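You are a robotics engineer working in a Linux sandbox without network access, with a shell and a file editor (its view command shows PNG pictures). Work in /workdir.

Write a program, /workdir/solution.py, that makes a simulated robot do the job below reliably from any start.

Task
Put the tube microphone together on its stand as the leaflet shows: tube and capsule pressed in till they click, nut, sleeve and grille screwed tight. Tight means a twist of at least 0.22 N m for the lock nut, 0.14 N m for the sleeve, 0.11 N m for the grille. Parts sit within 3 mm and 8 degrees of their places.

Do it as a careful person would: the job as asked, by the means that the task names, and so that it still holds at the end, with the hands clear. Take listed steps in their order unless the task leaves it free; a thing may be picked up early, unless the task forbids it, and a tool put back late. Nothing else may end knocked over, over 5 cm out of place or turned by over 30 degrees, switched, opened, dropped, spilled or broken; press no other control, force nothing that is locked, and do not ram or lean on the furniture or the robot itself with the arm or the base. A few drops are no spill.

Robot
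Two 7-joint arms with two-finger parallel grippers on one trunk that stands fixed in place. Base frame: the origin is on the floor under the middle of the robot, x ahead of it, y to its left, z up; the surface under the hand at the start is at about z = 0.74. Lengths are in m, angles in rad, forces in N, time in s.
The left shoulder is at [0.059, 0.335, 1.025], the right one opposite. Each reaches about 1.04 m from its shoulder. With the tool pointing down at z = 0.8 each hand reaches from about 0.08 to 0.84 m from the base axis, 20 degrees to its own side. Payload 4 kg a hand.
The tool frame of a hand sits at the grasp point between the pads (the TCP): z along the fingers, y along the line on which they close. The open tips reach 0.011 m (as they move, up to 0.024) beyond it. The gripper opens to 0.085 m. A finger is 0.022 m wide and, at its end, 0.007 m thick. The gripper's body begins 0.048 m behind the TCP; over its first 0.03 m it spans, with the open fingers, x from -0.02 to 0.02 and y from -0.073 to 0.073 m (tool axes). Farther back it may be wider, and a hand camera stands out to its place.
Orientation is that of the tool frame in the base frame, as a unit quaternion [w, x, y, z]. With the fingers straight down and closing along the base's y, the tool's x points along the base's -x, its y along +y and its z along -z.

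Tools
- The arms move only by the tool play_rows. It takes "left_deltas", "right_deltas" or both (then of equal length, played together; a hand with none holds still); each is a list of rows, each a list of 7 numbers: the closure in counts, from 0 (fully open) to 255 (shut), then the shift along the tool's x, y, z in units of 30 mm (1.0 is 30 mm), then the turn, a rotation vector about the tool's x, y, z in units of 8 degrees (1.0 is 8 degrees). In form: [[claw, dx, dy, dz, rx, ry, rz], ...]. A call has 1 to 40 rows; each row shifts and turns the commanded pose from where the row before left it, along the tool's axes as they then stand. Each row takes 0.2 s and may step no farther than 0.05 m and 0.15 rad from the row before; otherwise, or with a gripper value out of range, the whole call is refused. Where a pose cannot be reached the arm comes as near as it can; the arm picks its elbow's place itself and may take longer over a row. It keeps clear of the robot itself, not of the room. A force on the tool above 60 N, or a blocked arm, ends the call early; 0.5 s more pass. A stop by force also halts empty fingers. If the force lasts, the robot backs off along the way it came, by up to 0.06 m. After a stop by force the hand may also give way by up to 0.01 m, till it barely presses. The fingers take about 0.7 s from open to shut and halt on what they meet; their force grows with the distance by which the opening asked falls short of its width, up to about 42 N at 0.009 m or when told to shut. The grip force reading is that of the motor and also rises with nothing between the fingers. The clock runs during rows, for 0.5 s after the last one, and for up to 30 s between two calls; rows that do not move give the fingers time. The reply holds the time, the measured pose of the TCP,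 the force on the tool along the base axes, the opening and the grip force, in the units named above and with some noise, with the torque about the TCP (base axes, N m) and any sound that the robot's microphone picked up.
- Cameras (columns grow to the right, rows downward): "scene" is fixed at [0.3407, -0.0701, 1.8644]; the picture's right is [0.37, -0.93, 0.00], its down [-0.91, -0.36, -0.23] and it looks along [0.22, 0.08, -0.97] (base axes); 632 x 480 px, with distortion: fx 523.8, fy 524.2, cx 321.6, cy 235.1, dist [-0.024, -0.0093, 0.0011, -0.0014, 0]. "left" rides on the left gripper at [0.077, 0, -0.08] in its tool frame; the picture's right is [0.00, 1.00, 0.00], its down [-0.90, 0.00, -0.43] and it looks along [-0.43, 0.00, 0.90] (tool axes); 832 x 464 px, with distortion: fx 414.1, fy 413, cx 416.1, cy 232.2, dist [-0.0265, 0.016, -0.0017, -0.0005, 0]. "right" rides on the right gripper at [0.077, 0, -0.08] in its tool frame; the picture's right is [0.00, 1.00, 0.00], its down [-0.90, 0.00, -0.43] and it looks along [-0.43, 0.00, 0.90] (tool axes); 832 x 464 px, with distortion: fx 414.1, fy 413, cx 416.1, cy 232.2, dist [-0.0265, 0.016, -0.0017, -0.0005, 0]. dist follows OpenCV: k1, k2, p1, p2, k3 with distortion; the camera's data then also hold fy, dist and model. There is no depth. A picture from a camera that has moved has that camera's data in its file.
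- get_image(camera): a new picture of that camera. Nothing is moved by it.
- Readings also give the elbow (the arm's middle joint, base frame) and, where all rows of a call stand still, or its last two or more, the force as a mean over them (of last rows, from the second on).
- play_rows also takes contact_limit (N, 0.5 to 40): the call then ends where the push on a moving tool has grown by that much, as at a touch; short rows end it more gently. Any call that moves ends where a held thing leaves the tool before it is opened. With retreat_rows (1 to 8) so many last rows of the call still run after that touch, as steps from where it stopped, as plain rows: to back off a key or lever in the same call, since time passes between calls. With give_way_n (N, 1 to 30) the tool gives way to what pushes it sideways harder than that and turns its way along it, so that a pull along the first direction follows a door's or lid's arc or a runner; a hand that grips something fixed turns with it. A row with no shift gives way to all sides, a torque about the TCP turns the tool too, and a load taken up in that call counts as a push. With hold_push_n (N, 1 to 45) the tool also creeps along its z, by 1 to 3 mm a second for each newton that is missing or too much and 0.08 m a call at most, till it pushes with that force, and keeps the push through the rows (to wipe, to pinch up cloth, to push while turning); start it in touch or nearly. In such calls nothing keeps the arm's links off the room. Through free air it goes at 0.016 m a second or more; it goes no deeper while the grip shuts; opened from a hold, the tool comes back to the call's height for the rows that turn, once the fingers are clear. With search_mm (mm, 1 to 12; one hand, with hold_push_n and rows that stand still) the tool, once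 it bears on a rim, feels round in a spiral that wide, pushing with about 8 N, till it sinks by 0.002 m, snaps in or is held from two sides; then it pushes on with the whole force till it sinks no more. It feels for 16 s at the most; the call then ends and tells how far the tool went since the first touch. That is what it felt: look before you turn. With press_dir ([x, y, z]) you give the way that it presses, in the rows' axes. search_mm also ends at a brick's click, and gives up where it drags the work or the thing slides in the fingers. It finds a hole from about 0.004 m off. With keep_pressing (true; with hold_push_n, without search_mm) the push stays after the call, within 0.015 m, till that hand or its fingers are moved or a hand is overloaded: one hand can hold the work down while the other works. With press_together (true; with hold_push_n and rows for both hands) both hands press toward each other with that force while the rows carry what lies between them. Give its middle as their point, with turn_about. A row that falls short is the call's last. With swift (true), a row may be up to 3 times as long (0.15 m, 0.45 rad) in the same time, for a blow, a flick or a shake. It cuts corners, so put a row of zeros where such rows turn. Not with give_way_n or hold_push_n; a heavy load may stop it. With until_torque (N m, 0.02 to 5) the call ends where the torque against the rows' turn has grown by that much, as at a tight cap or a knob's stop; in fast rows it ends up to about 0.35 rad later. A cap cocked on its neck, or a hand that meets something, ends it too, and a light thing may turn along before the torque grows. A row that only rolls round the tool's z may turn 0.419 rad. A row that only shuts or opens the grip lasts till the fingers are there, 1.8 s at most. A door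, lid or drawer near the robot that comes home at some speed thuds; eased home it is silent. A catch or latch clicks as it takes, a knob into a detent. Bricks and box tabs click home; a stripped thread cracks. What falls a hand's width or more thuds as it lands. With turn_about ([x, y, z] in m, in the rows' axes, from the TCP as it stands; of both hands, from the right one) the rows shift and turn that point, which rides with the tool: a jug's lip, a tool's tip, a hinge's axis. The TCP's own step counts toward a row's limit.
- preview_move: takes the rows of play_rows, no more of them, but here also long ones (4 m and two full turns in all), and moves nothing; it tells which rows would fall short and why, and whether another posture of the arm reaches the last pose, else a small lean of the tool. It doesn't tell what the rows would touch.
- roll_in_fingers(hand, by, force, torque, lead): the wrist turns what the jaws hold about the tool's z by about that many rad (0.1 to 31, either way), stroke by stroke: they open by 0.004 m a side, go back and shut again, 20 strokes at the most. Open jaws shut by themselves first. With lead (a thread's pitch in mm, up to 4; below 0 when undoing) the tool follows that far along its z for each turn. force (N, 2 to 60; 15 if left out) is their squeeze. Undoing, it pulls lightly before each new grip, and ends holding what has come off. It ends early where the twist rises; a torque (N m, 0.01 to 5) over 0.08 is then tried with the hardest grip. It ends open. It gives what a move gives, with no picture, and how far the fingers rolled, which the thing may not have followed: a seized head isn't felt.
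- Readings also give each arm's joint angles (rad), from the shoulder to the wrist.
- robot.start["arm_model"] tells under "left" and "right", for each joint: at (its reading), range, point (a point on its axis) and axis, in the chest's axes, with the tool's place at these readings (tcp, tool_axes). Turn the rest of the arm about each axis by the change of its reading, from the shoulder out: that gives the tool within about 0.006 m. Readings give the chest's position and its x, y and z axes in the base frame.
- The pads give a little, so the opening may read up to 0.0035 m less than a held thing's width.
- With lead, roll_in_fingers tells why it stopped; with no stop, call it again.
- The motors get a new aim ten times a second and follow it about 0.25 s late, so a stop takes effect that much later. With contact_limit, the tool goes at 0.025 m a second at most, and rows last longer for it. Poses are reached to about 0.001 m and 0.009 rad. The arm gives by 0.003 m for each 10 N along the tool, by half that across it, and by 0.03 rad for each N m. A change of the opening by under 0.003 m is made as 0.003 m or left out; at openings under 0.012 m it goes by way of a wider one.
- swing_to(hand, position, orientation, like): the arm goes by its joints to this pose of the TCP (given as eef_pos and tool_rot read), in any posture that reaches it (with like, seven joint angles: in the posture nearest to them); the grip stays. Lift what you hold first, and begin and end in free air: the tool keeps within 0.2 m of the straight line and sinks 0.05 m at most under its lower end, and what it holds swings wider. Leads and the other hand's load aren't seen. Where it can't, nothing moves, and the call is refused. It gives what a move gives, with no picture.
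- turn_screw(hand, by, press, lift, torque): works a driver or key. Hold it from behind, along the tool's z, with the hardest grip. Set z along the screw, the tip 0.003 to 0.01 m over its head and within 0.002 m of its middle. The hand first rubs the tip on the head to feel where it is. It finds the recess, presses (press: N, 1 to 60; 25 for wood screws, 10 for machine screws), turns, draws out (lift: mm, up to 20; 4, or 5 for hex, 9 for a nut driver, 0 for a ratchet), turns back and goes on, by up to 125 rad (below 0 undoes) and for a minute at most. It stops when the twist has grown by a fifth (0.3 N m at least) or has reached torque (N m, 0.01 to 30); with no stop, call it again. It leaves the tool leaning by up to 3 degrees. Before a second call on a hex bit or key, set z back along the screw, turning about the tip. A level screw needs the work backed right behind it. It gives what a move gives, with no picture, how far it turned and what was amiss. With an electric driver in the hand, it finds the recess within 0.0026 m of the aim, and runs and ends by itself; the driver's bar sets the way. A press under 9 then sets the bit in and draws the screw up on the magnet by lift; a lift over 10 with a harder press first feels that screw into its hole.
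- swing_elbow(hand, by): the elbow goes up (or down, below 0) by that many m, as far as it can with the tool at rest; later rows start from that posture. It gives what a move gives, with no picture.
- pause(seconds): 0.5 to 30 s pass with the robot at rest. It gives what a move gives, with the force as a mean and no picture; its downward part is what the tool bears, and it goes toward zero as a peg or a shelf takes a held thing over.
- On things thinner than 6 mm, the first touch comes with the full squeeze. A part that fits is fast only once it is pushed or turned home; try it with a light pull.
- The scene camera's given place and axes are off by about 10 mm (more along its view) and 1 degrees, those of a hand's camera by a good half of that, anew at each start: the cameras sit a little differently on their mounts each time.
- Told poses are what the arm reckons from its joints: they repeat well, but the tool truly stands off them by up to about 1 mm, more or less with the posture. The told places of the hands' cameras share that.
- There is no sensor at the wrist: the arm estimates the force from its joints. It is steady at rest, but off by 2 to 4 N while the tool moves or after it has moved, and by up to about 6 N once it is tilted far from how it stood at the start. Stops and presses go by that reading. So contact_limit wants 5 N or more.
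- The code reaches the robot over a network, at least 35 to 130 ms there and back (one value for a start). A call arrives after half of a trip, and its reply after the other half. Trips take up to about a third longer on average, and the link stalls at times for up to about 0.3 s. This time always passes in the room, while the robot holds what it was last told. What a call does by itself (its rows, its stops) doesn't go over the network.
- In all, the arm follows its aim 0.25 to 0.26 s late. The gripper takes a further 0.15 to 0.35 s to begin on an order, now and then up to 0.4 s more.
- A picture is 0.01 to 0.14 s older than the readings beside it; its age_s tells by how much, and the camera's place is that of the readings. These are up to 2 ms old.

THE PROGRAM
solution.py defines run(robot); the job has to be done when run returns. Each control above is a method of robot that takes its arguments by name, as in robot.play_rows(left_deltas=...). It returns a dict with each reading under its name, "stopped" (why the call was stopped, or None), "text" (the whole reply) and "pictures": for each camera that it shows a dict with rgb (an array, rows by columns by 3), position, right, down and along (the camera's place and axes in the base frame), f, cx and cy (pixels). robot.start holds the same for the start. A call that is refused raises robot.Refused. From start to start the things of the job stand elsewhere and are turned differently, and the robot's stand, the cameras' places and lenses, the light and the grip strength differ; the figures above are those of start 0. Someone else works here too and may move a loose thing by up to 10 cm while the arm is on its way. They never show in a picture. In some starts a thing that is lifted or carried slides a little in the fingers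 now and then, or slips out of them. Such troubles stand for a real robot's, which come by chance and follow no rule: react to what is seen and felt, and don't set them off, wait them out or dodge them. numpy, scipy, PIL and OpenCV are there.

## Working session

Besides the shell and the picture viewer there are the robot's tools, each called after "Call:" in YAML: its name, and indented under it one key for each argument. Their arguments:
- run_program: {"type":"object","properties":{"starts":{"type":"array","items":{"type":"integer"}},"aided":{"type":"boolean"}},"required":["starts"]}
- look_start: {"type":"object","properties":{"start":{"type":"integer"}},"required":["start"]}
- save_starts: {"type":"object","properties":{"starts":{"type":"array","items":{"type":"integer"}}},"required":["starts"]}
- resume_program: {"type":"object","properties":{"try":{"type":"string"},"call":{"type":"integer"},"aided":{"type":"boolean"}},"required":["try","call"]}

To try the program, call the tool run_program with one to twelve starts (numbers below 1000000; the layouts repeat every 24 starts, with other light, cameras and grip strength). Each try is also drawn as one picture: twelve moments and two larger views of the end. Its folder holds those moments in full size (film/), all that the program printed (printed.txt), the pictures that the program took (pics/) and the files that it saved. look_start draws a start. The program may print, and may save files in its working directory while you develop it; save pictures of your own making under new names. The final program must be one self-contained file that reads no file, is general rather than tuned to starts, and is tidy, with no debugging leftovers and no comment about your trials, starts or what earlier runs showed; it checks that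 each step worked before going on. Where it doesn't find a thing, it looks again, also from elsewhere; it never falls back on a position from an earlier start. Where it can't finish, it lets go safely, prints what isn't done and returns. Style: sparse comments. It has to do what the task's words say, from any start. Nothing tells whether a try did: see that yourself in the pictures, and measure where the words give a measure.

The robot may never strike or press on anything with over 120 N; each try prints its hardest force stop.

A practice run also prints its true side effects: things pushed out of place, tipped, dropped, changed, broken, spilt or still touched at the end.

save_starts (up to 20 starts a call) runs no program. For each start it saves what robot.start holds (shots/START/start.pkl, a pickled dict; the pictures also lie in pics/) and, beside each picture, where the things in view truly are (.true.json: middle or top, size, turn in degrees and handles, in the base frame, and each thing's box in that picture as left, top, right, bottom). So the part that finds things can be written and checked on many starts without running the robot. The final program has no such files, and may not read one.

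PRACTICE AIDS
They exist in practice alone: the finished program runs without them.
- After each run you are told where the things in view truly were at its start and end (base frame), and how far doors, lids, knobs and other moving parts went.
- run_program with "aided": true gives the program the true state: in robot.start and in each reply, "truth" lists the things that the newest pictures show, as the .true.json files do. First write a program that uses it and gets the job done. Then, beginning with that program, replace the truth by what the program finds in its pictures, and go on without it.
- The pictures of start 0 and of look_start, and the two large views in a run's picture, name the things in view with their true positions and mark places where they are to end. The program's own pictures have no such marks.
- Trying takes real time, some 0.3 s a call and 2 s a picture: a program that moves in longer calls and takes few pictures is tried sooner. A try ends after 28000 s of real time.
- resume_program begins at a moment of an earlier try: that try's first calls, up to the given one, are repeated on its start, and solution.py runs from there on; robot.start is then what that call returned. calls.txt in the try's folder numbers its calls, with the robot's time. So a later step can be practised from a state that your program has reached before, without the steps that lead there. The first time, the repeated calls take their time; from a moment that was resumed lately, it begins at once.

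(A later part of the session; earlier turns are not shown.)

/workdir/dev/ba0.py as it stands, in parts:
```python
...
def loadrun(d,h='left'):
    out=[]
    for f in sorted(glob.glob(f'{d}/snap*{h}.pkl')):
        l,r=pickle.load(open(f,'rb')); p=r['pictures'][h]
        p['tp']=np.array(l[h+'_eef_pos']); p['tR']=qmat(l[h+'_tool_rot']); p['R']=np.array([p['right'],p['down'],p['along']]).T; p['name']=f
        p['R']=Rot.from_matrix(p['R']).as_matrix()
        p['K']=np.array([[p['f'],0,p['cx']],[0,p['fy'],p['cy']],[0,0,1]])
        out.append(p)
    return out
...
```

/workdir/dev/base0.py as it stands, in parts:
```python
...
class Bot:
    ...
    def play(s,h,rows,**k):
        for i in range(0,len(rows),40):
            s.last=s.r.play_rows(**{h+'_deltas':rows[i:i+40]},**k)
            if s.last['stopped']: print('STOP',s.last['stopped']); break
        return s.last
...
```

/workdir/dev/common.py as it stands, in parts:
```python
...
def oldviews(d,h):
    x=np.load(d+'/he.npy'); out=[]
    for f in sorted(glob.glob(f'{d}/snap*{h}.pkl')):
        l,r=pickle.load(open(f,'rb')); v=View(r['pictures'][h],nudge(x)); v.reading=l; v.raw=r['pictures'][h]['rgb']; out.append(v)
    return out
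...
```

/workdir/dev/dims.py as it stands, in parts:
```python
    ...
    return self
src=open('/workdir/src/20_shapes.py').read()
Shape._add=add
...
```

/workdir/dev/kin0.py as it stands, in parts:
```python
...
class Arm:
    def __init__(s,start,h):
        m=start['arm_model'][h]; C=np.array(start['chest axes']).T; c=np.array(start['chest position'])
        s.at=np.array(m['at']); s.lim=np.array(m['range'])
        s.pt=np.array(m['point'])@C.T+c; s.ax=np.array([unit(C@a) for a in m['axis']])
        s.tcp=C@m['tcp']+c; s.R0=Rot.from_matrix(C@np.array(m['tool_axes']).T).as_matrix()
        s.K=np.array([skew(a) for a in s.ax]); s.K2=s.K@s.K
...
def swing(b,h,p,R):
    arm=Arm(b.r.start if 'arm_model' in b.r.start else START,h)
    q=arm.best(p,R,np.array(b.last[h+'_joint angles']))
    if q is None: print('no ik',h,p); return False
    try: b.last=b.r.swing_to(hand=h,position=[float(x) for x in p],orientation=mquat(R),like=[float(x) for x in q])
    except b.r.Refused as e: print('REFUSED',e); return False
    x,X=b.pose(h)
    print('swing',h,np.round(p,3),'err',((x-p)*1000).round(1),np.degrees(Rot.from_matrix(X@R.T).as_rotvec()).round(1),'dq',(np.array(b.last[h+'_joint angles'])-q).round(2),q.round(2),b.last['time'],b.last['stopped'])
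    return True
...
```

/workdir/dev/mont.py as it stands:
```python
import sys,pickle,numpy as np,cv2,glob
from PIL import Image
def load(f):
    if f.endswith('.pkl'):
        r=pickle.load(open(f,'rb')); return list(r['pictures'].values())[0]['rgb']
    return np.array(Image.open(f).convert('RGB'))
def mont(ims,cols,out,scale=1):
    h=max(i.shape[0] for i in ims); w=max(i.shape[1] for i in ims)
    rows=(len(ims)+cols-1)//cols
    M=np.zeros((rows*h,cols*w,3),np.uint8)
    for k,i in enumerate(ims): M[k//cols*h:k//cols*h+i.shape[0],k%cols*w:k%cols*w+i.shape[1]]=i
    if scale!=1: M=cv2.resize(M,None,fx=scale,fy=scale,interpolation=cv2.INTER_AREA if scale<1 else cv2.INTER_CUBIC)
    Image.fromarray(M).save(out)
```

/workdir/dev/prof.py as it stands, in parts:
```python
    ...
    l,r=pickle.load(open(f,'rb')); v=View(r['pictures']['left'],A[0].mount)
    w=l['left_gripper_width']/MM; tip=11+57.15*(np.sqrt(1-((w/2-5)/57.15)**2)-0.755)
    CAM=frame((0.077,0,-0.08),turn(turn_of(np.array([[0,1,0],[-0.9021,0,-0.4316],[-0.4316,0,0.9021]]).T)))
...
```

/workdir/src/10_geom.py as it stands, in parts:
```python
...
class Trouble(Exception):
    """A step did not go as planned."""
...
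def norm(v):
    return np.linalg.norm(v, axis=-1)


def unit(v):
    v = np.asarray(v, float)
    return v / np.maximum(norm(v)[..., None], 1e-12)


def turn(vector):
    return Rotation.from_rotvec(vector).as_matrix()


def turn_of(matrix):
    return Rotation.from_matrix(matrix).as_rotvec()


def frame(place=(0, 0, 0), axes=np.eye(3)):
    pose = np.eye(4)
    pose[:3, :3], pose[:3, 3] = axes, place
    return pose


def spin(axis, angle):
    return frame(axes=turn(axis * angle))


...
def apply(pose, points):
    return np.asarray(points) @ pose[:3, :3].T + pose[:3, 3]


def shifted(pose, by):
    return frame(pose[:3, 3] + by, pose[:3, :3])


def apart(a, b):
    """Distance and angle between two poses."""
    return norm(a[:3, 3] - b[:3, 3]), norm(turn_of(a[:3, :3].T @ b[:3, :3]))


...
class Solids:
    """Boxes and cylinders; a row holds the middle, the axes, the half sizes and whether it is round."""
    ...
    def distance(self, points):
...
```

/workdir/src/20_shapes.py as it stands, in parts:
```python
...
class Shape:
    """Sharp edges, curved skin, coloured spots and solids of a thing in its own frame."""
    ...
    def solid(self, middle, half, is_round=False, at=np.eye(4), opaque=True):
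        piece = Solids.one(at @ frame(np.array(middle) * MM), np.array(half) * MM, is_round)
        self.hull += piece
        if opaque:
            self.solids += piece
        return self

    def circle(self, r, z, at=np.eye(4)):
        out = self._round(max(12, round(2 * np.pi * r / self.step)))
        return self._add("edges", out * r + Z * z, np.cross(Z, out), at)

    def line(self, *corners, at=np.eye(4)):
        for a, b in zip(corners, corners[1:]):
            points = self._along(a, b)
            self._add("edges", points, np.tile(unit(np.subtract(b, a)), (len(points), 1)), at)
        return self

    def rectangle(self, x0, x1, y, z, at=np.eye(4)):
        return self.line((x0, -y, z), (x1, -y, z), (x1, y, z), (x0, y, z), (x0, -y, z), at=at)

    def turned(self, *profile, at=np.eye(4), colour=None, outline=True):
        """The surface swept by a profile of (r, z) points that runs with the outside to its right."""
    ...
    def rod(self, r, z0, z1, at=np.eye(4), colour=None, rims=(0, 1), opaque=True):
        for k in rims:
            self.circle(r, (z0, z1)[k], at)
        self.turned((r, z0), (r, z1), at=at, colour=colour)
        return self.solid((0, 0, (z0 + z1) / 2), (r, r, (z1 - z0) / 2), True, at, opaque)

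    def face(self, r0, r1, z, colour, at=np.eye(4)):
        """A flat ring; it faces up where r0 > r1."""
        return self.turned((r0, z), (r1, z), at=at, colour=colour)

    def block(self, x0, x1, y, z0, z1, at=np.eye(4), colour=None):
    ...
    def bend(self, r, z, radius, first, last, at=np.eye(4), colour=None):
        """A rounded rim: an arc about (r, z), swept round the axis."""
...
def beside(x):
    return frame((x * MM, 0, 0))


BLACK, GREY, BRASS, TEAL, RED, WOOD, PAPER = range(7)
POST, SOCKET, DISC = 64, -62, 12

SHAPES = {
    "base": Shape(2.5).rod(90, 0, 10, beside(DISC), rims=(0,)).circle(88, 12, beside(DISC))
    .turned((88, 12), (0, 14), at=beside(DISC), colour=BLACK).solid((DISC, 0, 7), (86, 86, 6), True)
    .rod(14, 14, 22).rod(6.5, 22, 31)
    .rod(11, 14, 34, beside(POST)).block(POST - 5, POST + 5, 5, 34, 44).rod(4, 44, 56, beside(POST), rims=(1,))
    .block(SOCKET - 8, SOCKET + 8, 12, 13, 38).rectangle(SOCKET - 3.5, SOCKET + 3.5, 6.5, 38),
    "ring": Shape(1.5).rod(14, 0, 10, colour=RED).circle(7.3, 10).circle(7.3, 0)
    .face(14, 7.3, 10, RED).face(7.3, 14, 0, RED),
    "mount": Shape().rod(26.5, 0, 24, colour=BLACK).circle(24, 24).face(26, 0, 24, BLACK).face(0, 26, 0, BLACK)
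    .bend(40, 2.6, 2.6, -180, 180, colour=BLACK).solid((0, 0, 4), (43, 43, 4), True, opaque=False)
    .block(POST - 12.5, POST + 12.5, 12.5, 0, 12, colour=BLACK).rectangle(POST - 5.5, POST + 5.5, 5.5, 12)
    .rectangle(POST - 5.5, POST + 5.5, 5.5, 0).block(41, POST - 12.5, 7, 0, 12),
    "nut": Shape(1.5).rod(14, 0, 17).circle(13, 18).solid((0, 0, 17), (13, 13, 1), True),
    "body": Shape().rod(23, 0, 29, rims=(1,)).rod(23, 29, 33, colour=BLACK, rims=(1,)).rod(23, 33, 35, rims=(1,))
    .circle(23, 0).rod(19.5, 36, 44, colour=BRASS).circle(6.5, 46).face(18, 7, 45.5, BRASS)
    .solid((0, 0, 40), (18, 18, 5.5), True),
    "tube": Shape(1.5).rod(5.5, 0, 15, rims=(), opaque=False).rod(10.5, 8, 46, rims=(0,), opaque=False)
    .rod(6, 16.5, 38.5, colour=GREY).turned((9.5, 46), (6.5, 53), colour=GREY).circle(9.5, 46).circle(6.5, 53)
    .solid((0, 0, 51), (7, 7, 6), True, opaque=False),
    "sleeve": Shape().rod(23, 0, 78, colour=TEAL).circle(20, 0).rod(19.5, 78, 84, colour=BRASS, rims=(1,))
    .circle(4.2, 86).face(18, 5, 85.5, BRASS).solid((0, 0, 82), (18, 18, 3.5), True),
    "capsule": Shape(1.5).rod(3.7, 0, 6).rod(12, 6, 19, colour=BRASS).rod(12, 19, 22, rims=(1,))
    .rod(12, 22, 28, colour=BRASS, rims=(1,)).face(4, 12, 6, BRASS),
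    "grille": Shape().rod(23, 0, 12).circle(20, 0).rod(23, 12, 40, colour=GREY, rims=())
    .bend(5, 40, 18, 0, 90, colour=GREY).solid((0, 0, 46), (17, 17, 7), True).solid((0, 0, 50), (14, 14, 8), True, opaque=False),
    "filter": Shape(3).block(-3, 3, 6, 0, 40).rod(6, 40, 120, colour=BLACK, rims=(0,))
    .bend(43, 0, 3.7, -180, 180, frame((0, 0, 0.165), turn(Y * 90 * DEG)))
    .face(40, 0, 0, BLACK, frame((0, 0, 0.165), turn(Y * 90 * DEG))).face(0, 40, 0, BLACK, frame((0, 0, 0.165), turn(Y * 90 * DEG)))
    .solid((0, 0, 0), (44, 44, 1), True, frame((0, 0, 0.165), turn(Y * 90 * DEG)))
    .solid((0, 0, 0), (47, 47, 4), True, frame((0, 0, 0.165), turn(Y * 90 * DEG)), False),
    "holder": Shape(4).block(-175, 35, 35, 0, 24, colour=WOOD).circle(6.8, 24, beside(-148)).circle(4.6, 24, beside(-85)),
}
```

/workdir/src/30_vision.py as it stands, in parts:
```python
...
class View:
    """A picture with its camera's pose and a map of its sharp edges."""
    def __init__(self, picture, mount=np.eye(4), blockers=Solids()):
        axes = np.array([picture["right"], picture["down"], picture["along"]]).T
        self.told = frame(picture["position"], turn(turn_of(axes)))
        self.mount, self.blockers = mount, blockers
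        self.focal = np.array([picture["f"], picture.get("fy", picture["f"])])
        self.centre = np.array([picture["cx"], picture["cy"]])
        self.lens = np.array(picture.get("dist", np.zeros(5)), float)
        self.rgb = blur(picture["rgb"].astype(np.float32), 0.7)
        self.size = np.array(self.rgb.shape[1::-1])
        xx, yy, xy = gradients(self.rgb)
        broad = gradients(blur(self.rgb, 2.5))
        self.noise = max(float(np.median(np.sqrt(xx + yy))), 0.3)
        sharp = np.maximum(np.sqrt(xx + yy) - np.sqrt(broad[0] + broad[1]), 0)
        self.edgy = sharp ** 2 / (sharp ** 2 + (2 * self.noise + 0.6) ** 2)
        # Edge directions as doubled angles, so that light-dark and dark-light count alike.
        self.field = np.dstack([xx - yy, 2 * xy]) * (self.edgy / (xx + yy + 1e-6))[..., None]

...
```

View /workdir/pics/a.png

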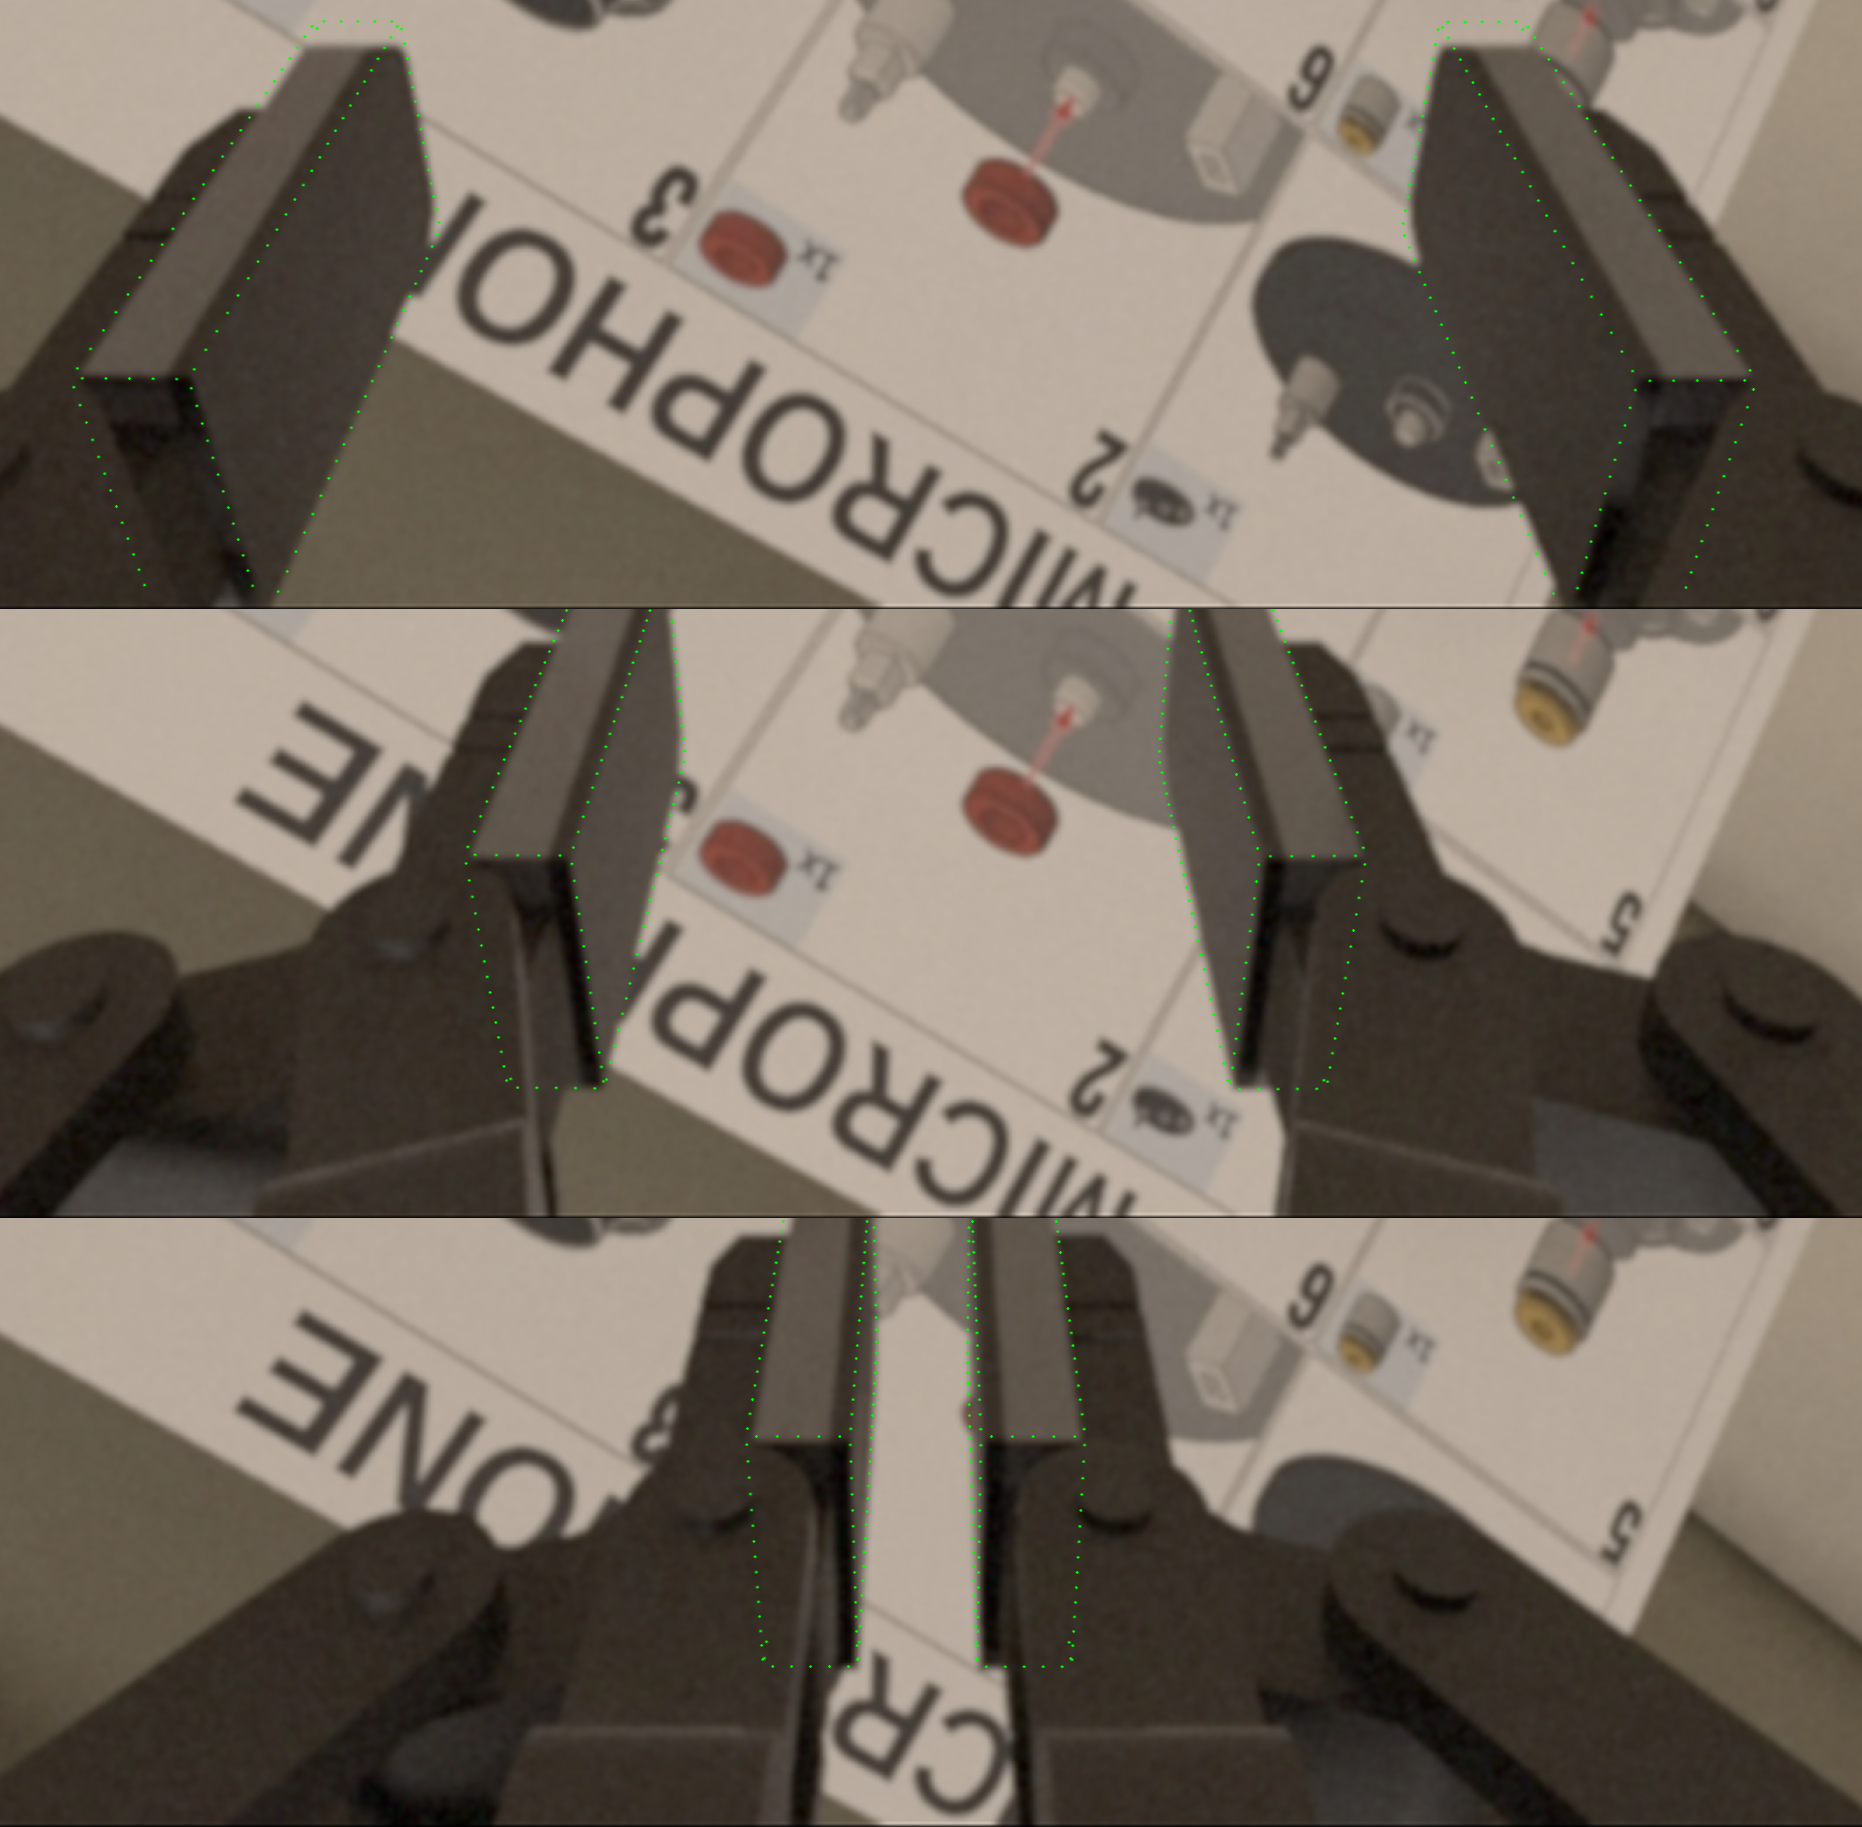

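```bash
cd /workdir; python3 - <<'E'
s=open('src/20_shapes.py').read()
i=s.index('BLACK, GREY')
s=s[:i]+'''BLACK, GREY, BRASS, TEAL, RED, WOOD, PAPER = range(7)
POST, SOCKET, DISC = 64, -62, 12
SCREEN = frame((0, 0, 0.165), turn(Y * 90 * DEG))
BOARD = spin(Y, -63 * DEG)

SHAPES = {
    "base": Shape(2.5).rod(90, 0, 8, beside(DISC), rims=()).circle(90, 0.2, beside(DISC)).circle(90, 8, beside(DISC))
    .circle(88, 11, beside(DISC)).turned((86, 11), (0, 15), at=beside(DISC), colour=BLACK, outline=False)
    .solid((DISC, 0, 6), (87.5, 87.5, 5.2), True).rod(14, 15, 22).rod(6.5, 22, 31.5, rims=(1,))
    .rod(11, 14, 34.5, beside(POST)).block(POST - 5, POST + 5, 5, 34.5, 44.5).rod(4, 44.5, 56, beside(POST), rims=(1,))
    .block(SOCKET - 7.7, SOCKET + 7.7, 12, 12, 38.6).rectangle(SOCKET - 3.7, SOCKET + 3.7, 6.7, 38.6),
    "ring": Shape(1.5).rod(14.1, 0.4, 9.3, colour=RED).circle(7.4, 10).circle(7.4, 0)
    .face(14, 7.4, 10, RED).face(7.4, 14, 0, RED).solid((0, 0, 5), (13, 13, 5), True),
    "mount": Shape().rod(26.3, 0, 24.5, colour=BLACK).circle(24, 24.5).face(26, 0, 24.5, BLACK).face(0, 26, 0, BLACK)
    .bend(41, 3.5, 3.2, -180, 180, colour=BLACK).solid((0, 0, 4.5), (45, 45, 4.5), True, opaque=False)
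    .block(POST - 12.6, POST + 12.6, 12.6, 0, 11.7, colour=BLACK).rectangle(POST - 5.6, POST + 5.6, 5.6, 11.7)
    .rectangle(POST - 5.6, POST + 5.6, 5.6, 0).block(41, POST - 12.6, 7, 0, 11.7),
    "nut": Shape(1.5).rod(14, 0, 17).circle(13, 18).solid((0, 0, 17), (13, 13, 1), True),
    "body": Shape().rod(23, 0, 29).rod(23, 29, 33, colour=BLACK, rims=(1,)).rod(23, 33, 35, rims=(1,))
    .rod(19.5, 36.5, 43.5, colour=BRASS).circle(6.5, 46).face(18, 7, 46, BRASS).solid((0, 0, 40), (17.5, 17.5, 6), True),
    "tube": Shape(1.5).rod(5.5, 0, 15, rims=(), opaque=False).rod(10.5, 9, 46, rims=(0,), opaque=False)
    .rod(6, 16.5, 38.5, colour=GREY).turned((9.5, 46), (6.5, 53), colour=GREY).circle(9.7, 46).circle(6.7, 53)
    .solid((0, 0, 51), (7, 7, 6), True, opaque=False),
    "sleeve": Shape().rod(23, 0, 77.5, colour=TEAL).circle(20, 0).rod(19.5, 78, 84, colour=BRASS, rims=(1,))
    .circle(4.2, 86).face(18, 5, 86, BRASS).solid((0, 0, 82), (17.5, 17.5, 4), True),
    "capsule": Shape(1.5).rod(3.7, 1, 6).rod(12, 7, 19, colour=BRASS).rod(12, 19, 22, rims=(1,))
    .rod(12, 22, 28, colour=BRASS, rims=(1,)).face(4, 11, 6, BRASS),
    "grille": Shape().rod(23, 0, 12).circle(20.2, 0).rod(22.8, 12, 40, colour=GREY, rims=())
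    .bend(5, 40, 17.8, 0, 90, colour=GREY).solid((0, 0, 46), (17, 17, 7), True)
    .solid((0, 0, 50), (14, 14, 8), True, opaque=False),
    "filter": Shape(3).block(-3, 3, 6, 0, 40).rod(6.1, 40, 120, colour=BLACK, rims=(0,))
    .bend(43, 0, 3.9, -180, 180, SCREEN).face(40, 0, 0, BLACK, SCREEN).face(0, 40, 0, BLACK, SCREEN)
    .solid((0, 0, 0), (44, 44, 1), True, SCREEN).solid((0, 0, 0), (47, 47, 4), True, SCREEN, opaque=False),
    "holder": Shape(4).block(-175, 35, 35, 0, 24, colour=WOOD).circle(6.8, 24, beside(-148))
    .circle(4.7, 24, beside(-85)),
    "leaflet": Shape(8).block(0, 297, 210, -4, 0, BOARD, PAPER).solid((140, 0, 60), (60, 210, 60), opaque=False),
}


def fingertip(width):
    """How far the tips reach beyond the TCP at an opening."""
    return 0.05715 * np.sqrt(1 - ((width / 2 - 0.005) / 0.05715) ** 2) - 0.0322


def pads(width):
    """The edges of the finger pads in the tool frame."""
    shape, tip = Shape(1.5), fingertip(width) / MM
    for side in (1, -1):
        inner, outer, root = side * (width / MM / 2 + 0.3), side * (width / MM / 2 + 6.7), tip - 37.5
        shape.line((11, outer, tip - 16), (11, outer, tip - 5)).line((11, inner, root), (11, outer, root))
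        shape.line((-11, inner, root + 3), (-11, inner, tip - 5)).line((-6, inner, tip), (6, inner, tip))
    return shape

'''
open('src/20_shapes.py','w').write(s)
E
cat > src/40_arm.py <<'E'

# ---------------------------------------------------------------- arms

OPEN = 0.085
CAMERA = frame((0.077, 0, -0.08), turn(Y * -25.5 * DEG) @ turn(Z * 90 * DEG))
DOWN = turn(Y * np.pi)
ROOM = (Solids.one(frame((0, 0, 0.6)), (0.14, 0.38, 0.34))            # the trunk
        + Solids.one(frame((1.4, 0, 1)), (0.32, 2, 1))                 # the wall
        + Solids.one(frame((0.7, -1.1, 0.45)), (0.6, 0.5, 0.5)))       # the shelf beside the table


def rotations(axis, angle):
    k = np.cross(np.eye(3), axis)
    angle = np.asarray(angle)[..., None, None]
    return np.eye(3) + np.sin(angle) * k + (1 - np.cos(angle)) * (k @ k)


def times(matrix, vector):
    return (matrix @ np.asarray(vector)[..., None])[..., 0]


def dot(a, b):
    return (a * b).sum(-1)


def wrapped(angle):
    return (angle + np.pi) % (2 * np.pi) - np.pi


def angle_about(axis, a, b):
    return np.arctan2(dot(np.cross(a, b), axis), dot(a, b) - dot(a, axis) * dot(b, axis))


def angle_giving(m, axis, u, value, sign):
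    """The turn of u about the axis after which its dot product with m has the value."""
    fixed = dot(m, axis) * dot(u, axis)
    a, b = dot(m, u) - fixed, dot(m, np.cross(axis, u))
    ratio = (value - fixed) / np.hypot(a, b)
    return wrapped(np.arctan2(b, a) + sign * np.arccos(np.where(np.abs(ratio) <= 1, ratio, np.nan)))


class Chain:
    """Kinematics of one arm."""
    SWIVELS = np.repeat(np.linspace(-2.1, 2.1, 15), 2)
    FLIPS = np.tile([1, -1], 15)

    def __init__(self, start, side):
        model = start["arm_model"][side]
        moved = frame(start["chest position"], turn(turn_of(np.array(start["chest axes"]).T)))
        self.points, self.axes, self.limits = np.zeros((7, 3)), np.zeros((7, 3)), np.array(model["range"])
        for j, (point, axis, angle) in enumerate(zip(model["point"], unit(model["axis"]), model["at"])):
            self.points[j], self.axes[j] = apply(moved, point), moved[:3, :3] @ axis
            moved = moved @ frame(point) @ spin(axis, -angle) @ frame(-np.array(point))
        self.tool = moved @ frame(model["tcp"], turn(turn_of(np.array(model["tool_axes"]).T)))
        self.shoulder = self.points[0] + self.axes[0] * dot(self.points[1] - self.points[0], self.axes[0])
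        self.wrist = apply(inv(self.tool), self.points[5])

    def forward(self, q):
        """Tool poses and joint places for postures."""
        axes, shift, joints = np.eye(3), np.zeros(q.shape[:-1] + (3,)), []
        for j in range(7):
            joints.append(times(axes, self.points[j]) + shift)
            axes = axes @ rotations(self.axes[j], q[..., j])
            shift = joints[-1] - times(axes, self.points[j])
        tool = np.zeros(q.shape[:-1] + (4, 4))
        tool[..., :3, :3], tool[..., :3, 3] = axes @ self.tool[:3, :3], times(axes, self.tool[:3, 3]) + shift
        tool[..., 3, 3] = 1
        return tool, np.stack(joints, -2)

    def inverse(self, tools):
        """For each tool pose one posture for each elbow swivel and wrist flip; nan where there is none."""
        p, a = self.points, self.axes
        aim = (times(tools[..., :3, :3], self.wrist) + tools[..., :3, 3] - self.shoulder)[..., None, :]
        swivel = rotations(a[2], self.SWIVELS)
        fore, upper = p[5] - p[3], p[3] - p[2] - times(swivel.swapaxes(1, 2), self.shoulder - p[2])
        q4 = angle_giving(upper, a[3], fore, (dot(aim, aim) - dot(fore, fore) - dot(upper, upper)) / 2, 1)
        elbow = swivel @ rotations(a[3], q4)
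        reach = times(elbow, fore) + times(swivel, upper)
        q2 = angle_giving(Z, a[1], reach, aim[..., 2], np.sign(a[1, 1]))
        q1 = angle_about(a[0], times(rotations(a[1], q2), reach), aim)
        arm = rotations(a[0], q1) @ rotations(a[1], q2) @ elbow
        rest = arm.swapaxes(-1, -2) @ (tools[..., None, :3, :3] @ self.tool[:3, :3].T)
        last = times(rest, a[6])
        q6 = angle_giving(a[4], a[5], a[6], dot(last, a[4]), self.FLIPS)
        q5 = angle_about(a[4], times(rotations(a[5], q6), a[6]), last)
        roll = (rotations(a[4], q5) @ rotations(a[5], q6)).swapaxes(-1, -2) @ rest
        q7 = angle_about(a[6], a[5], times(roll, a[5]))
        return np.stack(np.broadcast_arrays(q1, q2, self.SWIVELS, q4, q5, q6, q7), -1)

    def strain(self, q):
        """How awkward postures are: near a limit, stretched out or with the wrist in line."""
        room = np.minimum(q - self.limits[:, 0], self.limits[:, 1] - q)
        cost = (np.maximum(0.5 - room, 0) ** 2).sum(-1) * 8 + 0.15 * q[..., 2] ** 2
        cost += 3 * np.maximum(0.8 - q[..., 3], 0) + 2 * np.maximum(0.3 - np.abs(q[..., 5]), 0)
        return np.where(room.min(-1) > 0.13, cost, np.inf)


def gripper_balls(width):
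    """Balls (x, y, z, radius) that cover the gripper with its camera; the first 24 are the pads."""
    half, tip = width / MM / 2, fingertip(width) / MM
    balls = [(x, side * (half + 3.5), tip - z, 3.5) for side in (1, -1) for x in (-7.5, 0, 7.5) for z in (3.5, 11, 20, 32)]
    for side in (1, -1):
        balls += [(0, side * (half + 8), tip - z, 8.5) for z in (22, 32)]
        balls += [(x, side * (half + 13), tip - 47, 12) for x in (-5, 5)]
        balls += [(0, side * (half + 22), tip - 58, 16), (0, side * (half / 2 + 32), -68, 22), (0, side * 26, -68, 23)]
        balls += [(62, side * 22, -160, 40)]
    balls += [(0, 0, -70, 24), (0, 0, -104, 44), (0, 0, -135, 46), (85, 0, -92, 32), (70, 0, -125, 32)]
    balls += [(0, 0, z, 54) for z in (-175, -220, -265, -310)]
    return np.array(balls) * MM


def spread_over(tools, balls):
    return np.einsum("...ij,nj->...ni", tools[..., :3, :3], balls[:, :3]) + tools[..., None, :3, 3]


def link(a, b, radius):
    along = unit(b - a)
    across = unit(np.cross(along, np.eye(3)[np.abs(along).argmin()]))
    pose = frame((a + b) / 2, np.array([across, np.cross(along, across), along]).T)
    return Solids.one(pose, (radius, radius, norm(b - a) / 2 + radius * 0.8), True)


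def between(a, b, step):
    return np.linspace(a, b, int(np.abs(b - a).max() / step) + 2)


class Hand:
    """One arm with its gripper and camera. Poses are in the frame in which its pictures are told."""

    def __init__(self, robot, side):
        self.robot, self.side, self.reading = robot, side, robot.start
        self.chain = Chain(robot.start, side)
        self.mount, self.claw, self.sounds = np.eye(4), 0, ""
        self.offsets, self.load = [], np.zeros((0, 4))
        self.note_offset(robot.start["pictures"][side])
        self.other = None

    def note_offset(self, picture):
        self.offsets.append(picture["position"] - apply(self.told(), CAMERA[:3, 3]))

    def read(self, name):
        return np.array(self.reading[f"{self.side}_{name}"])

    def told(self):
        return frame(self.read("eef_pos"), Rotation.from_quat(np.roll(self.read("tool_rot"), -1)).as_matrix())

    @property
    def pose(self):
        return shifted(self.told(), np.mean(self.offsets, 0))

    @property
    def posture(self):
        return self.read("joint angles")

    @property
    def width(self):
        return float(np.clip(self.read("gripper_width"), 0, OPEN))

    def call(self, control, **arguments):
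        self.reading = self.other.reading = getattr(self.robot, control)(**arguments)
        return self.reading

    def solids(self):
        joints, pose, half = self.chain.forward(self.posture)[1], self.pose, self.width / 2
        tip = fingertip(self.width)
        hand = Solids.one(frame((0, 0, -0.063)), (0.02, half / 2 + 0.052, 0.015))
        hand += Solids.one(frame((0.065, 0, -0.15)), (0.04, 0.05, 0.045))
        for side in (1, -1):
            hand += Solids.one(frame((0, side * (half + 0.0035), tip - 0.0188)), (0.011, 0.0035, 0.0188))
            hand += Solids.one(frame((0, side * (half + 0.008), tip - 0.027)), (0.008, 0.007, 0.014))
            hand += Solids.one(frame((0, side * (half + 0.018), tip - 0.052)), (0.016, 0.019, 0.014))
        arm = link(joints[1], joints[3], 0.06) + link(joints[3], joints[5], 0.05)
        return hand.at(pose) + arm + link(joints[5], apply(pose, (0, 0, -0.115)), 0.046)

    def camera_solid(self):
        return Solids.one(self.pose @ frame((0.085, 0, -0.092)), (0.025, 0.025, 0.025))

    # ------------------------------------------------------------ planning

    def arm_gap(self, joints, solids):
        """Least distance of upper arm and forearm from the solids and the table."""
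        shares = np.linspace(0, 1, 6)[:, None]
        elbow = joints[..., None, 3, :]
        points = np.concatenate([elbow + (joints[..., None, 1, :] - elbow) * shares[:4],
                                 elbow + (joints[..., None, 5, :] - elbow) * shares], -2)
        return np.minimum(solids.distance(points), points[..., 2] - TABLE - 0.01).min(-1) - 0.06

    def gap(self, q, solids):
        """Least distance of arm, gripper and load from the solids and from what may lie on the table."""
        tools, joints = self.chain.forward(q)
        balls = np.vstack([gripper_balls(self.width)[::-1][:30], gripper_balls(self.width)[:24:4], self.load])
        points = spread_over(tools, balls)
        hand = np.minimum(solids.distance(points), points[..., 2] - TABLE - 0.02) - balls[:, 3]
        return np.minimum(hand.min(-1), self.arm_gap(joints, solids))

    def rate(self, paths, solids):
        """Cost of each straight path of tool poses, and the best posture in which to start it."""
        q = self.chain.inverse(paths)
        cost = self.chain.strain(q).max(1)
        jump = np.nan_to_num(np.abs(np.diff(q, axis=1)).max((1, 3), initial=0), nan=9)
        cost += np.where(jump < 1.0, jump, np.inf) + 0.06 * np.nan_to_num(np.abs(q[:, 0] - self.posture)).sum(-1)
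        order = np.argsort(cost, axis=1)[:, :5]
        cost = np.take_along_axis(cost, order, 1)
        q = np.take_along_axis(q, order[:, None, :, None], 2).swapaxes(1, 2)
        live = np.isfinite(cost)
        gap = self.arm_gap(self.chain.forward(q[live][:, [0, -1]])[1], solids).min(1)
        cost[live] += np.where(gap > 0.015, 25 * np.maximum(0.06 - gap, 0), np.inf)
        best = cost.argmin(1)
        return cost[np.arange(len(cost)), best], q[np.arange(len(cost)), best, 0]

    def route(self, goal, solids):
        """Postures from here to the goal between which the joints can go straight."""
        ends = np.array([self.posture, goal])
        near_ends = self.gap(ends, solids) - 0.003

        def free(a, b):
            q = between(a, b, 0.04)
            away = np.abs(q[:, None] - ends).max(2)
            return (self.gap(q, solids) > np.minimum((near_ends + 0.04 * away).min(1), 0.035)).all()

        if free(*ends):
            return [goal]
        chance = np.random.default_rng(0)
        trees = [[[ends[0]]], [[ends[1]]]]
        for k in range(1500):
            own, far = trees[k % 2], trees[1 - k % 2]
            wish = ends[0] + (ends[1] - ends[0]) * chance.uniform(-0.1, 1.1, 7) + chance.normal(0, 0.3 + k / 1500, 7)
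            wish = np.clip(wish - np.eye(7)[1] * chance.uniform(0, 0.4), *(self.chain.limits + [0.2, -0.2]).T)
            branch = min(own, key=lambda path: norm(path[-1] - wish))
            wish = branch[-1] + (wish - branch[-1]) * min(1, chance.uniform(0.3, 2) / norm(wish - branch[-1]))
            if not free(branch[-1], wish):
                continue
            own.append(branch + [wish])
            meeting = min(far, key=lambda path: norm(path[-1] - wish))
            if free(wish, meeting[-1]):
                path = (own[-1] + meeting[::-1])[::-1 if k % 2 else 1]
                short, at = [], 0
                while at < len(path) - 1:
                    at = next(j for j in range(len(path) - 1, at, -1) if j == at + 1 or free(path[at], path[j]))
                    short.append(path[at])
                return short
        raise Trouble(f"no free way for the {self.side} arm")

    # ------------------------------------------------------------ moving

    def swing(self, pose, posture):
        place = pose[:3, 3] - np.mean(self.offsets, 0)
        try:
            reply = self.call("swing_to", hand=self.side, position=place.tolist(), like=posture.tolist(),
                              orientation=np.roll(Rotation.from_matrix(pose[:3, :3]).as_quat(), 1).tolist())
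        except self.robot.Refused as refusal:
            raise Trouble(f"the {self.side} arm cannot swing there: {refusal}")
        if reply["stopped"]:
            raise Trouble(f"the {self.side} arm was stopped: {reply['stopped']}")

    def travel(self, pose, posture, solids):
        """Goes by the joints, in legs that each keep the tool near a straight line."""
        corners = [self.posture] + self.route(posture, solids)
        for a, b in zip(corners, corners[1:]):
            q = between(a, b, 0.05)
            tools = self.chain.forward(q)[0]
            at = 0
            while at < len(q) - 1:
                at = next(j for j in range(len(q) - 1, at, -1) if self.near_line(tools[at:j + 1, :3, 3]))
                self.swing(pose if b is corners[-1] and at == len(q) - 1 else tools[at], q[at])

    @staticmethod
    def near_line(points):
        stray = norm(points - np.linspace(points[0], points[-1], len(points))).max()
        return stray < 0.15 and points[:, 2].min() > points[[0, -1], 2].min() - 0.03

    def play(self, rows, **options):
        rows = [[float(self.claw)] + [float(v) for v in row] for row in rows]
        return self.call("play_rows", **{f"{self.side}_deltas": rows}, **options)

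    def rows_to(self, goal, step):
        here = self.pose
        way, twist = goal[:3, 3] - here[:3, 3], turn_of(here[:3, :3].T @ goal[:3, :3])
        count = int(np.clip(np.ceil(max(norm(way) / step, norm(twist) / 0.1)), 1, 38))
        return [np.r_[way @ here[:3, :3] @ turn(twist * k / count) / 0.03, twist / (8 * DEG)] / count
                for k in range(count)]

    def slide(self, goal, step=0.02, **options):
        """Straight to a pose; tells why it was stopped, if it was."""
        return self.play(self.rows_to(goal, step), **options)["stopped"]

    def move(self, goal, step=0.02, within=2 * MM):
        for _ in range(3):
            stopped = self.slide(goal, step)
            off, askew = apart(self.pose, goal)
            if stopped or (off < within and askew < max(within / 0.1, 0.006)):
                break
        if stopped or off > 4 * MM or askew > 0.04:
            raise Trouble(f"the {self.side} hand did not get to its place: {stopped or 'out of reach'}")

    def grip(self, width):
        claw = int(round(255 * (1 - np.clip(width / OPEN, 0, 1))))
        if claw != self.claw:
            self.claw = claw
            self.play([np.zeros(6)])

    def picture(self):
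        picture = self.robot.get_image(camera=self.side)["pictures"][self.side]
        self.note_offset(picture)
        view = View(picture, self.mount, self.solids() + self.other.solids() + self.other.camera_solid())
        view.tool = view.told @ inv(CAMERA)
        return view

E
cat > dev/t_ik.py <<'E'
exec(open('/workdir/dev/common.py').read())
S=pickle.load(open('shots/3/start.pkl','rb'))
for h in HANDS:
    c=Chain(S,h); print(c.axes.round(2).tolist(),c.wrist,c.shoulder)
    q=np.array(S[h+'_joint angles']); T=c.forward(q)[0]; print(T[:3,3],S[h+'_eef_pos'])
    Q=c.inverse(T[None])[0]; ok=np.isfinite(c.strain(Q)); print(Q[ok][::3].round(2)); print(np.abs(c.forward(Q[ok])[0]-T).max())
A=oldviews('runs/005_start18','left'); c=Chain(pickle.load(open('shots/18/start.pkl','rb')),'left')
print(np.array([(c.forward(np.array(v.reading['left_joint angles']))[0][:3,3]-v.reading['left_eef_pos'])/MM for v in A]).round(1).T)
E
python3 dev/t_ik.py
```

```text
[[0.0, 0.0, -1.0], [0.0, 1.0, 0.0], [-0.0, -0.0, 1.0], [0.0, 1.0, 0.0], [-0.0, -0.0, 1.0], [0.0, 1.0, 0.0], [-0.0, -0.0, 1.0]] [ 0.     -0.0001 -0.3095] [0.0602 0.3301 1.0248]
[0.4389 0.3213 1.0589] [0.4383, 0.321, 1.0589]
[[-0.86  0.81 -1.8   1.6   0.8   1.72  2.25]
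 [-0.9   0.56 -1.5   1.6  -2.58 -1.51 -0.62]
 [-0.67  0.28 -0.9   1.6   0.22  1.37  2.89]
 [ 0.93  0.29  1.2   1.65  2.87 -1.39  0.3 ]
 [ 1.03  0.68  1.8   1.65 -0.66  1.65 -2.37]]
0.0003238566215644223
[[0.0, 0.0, 1.0], [0.0, 1.0, 0.0], [-0.0, 0.0, -1.0], [0.0, 1.0, -0.0], [-0.0, -0.0, -1.0], [0.0, 1.0, -0.0], [0.0, 0.0, -1.0]] [ 0.0001  0.0003 -0.3095] [ 0.0602 -0.3299  1.0248]
[ 0.4383 -0.1371  1.1295] [0.4383, -0.1376, 1.1296]
[[-0.27  0.63 -1.5   1.25  0.64  1.79  2.09]
 [-0.22  0.49 -1.2   1.25 -2.69 -1.69 -0.88]
 [ 0.06  0.32 -0.6   1.26  0.18  1.61  2.51]
 [ 0.68  0.27  0.3   1.29 -0.08  1.6   2.75]
 [ 1.22  0.41  1.2   1.3   2.76 -1.68 -0.09]]
0.0004525229764466565
[[ 0.6 -0.2  0.   0.1  0.2  0.1 -0.5  0.1 -0.2 -0.3 -0.1 -0.1 -0.6 -0.1 -0.  -0.2 -0.7 -0.7  0.4 -0.1 -0.1 -0.5 -0.7 -0.4 -0.2 -0.1  0.2]
 [ 0.5  0.2  0.2  0.2  0.2  0.6 -0.7  0.2 -0.1  0.1  0.2  0.  -0.   0.1  0.5  0.1  0.4  0.1  0.   0.7  0.4  0.5 -0.2  0.8 -0.1  0.6  0.2]
 [ 0.2 -0.  -0.1  0.1  0.3  0.   0.8 -0.1  0.1  0.4 -0.1  0.   0.2  0.1  0.8 -0.1  0.   0.1  1.2  0.2  0.4 -0.   0.1 -0.4  0.2 -0.3 -0.1]]
```

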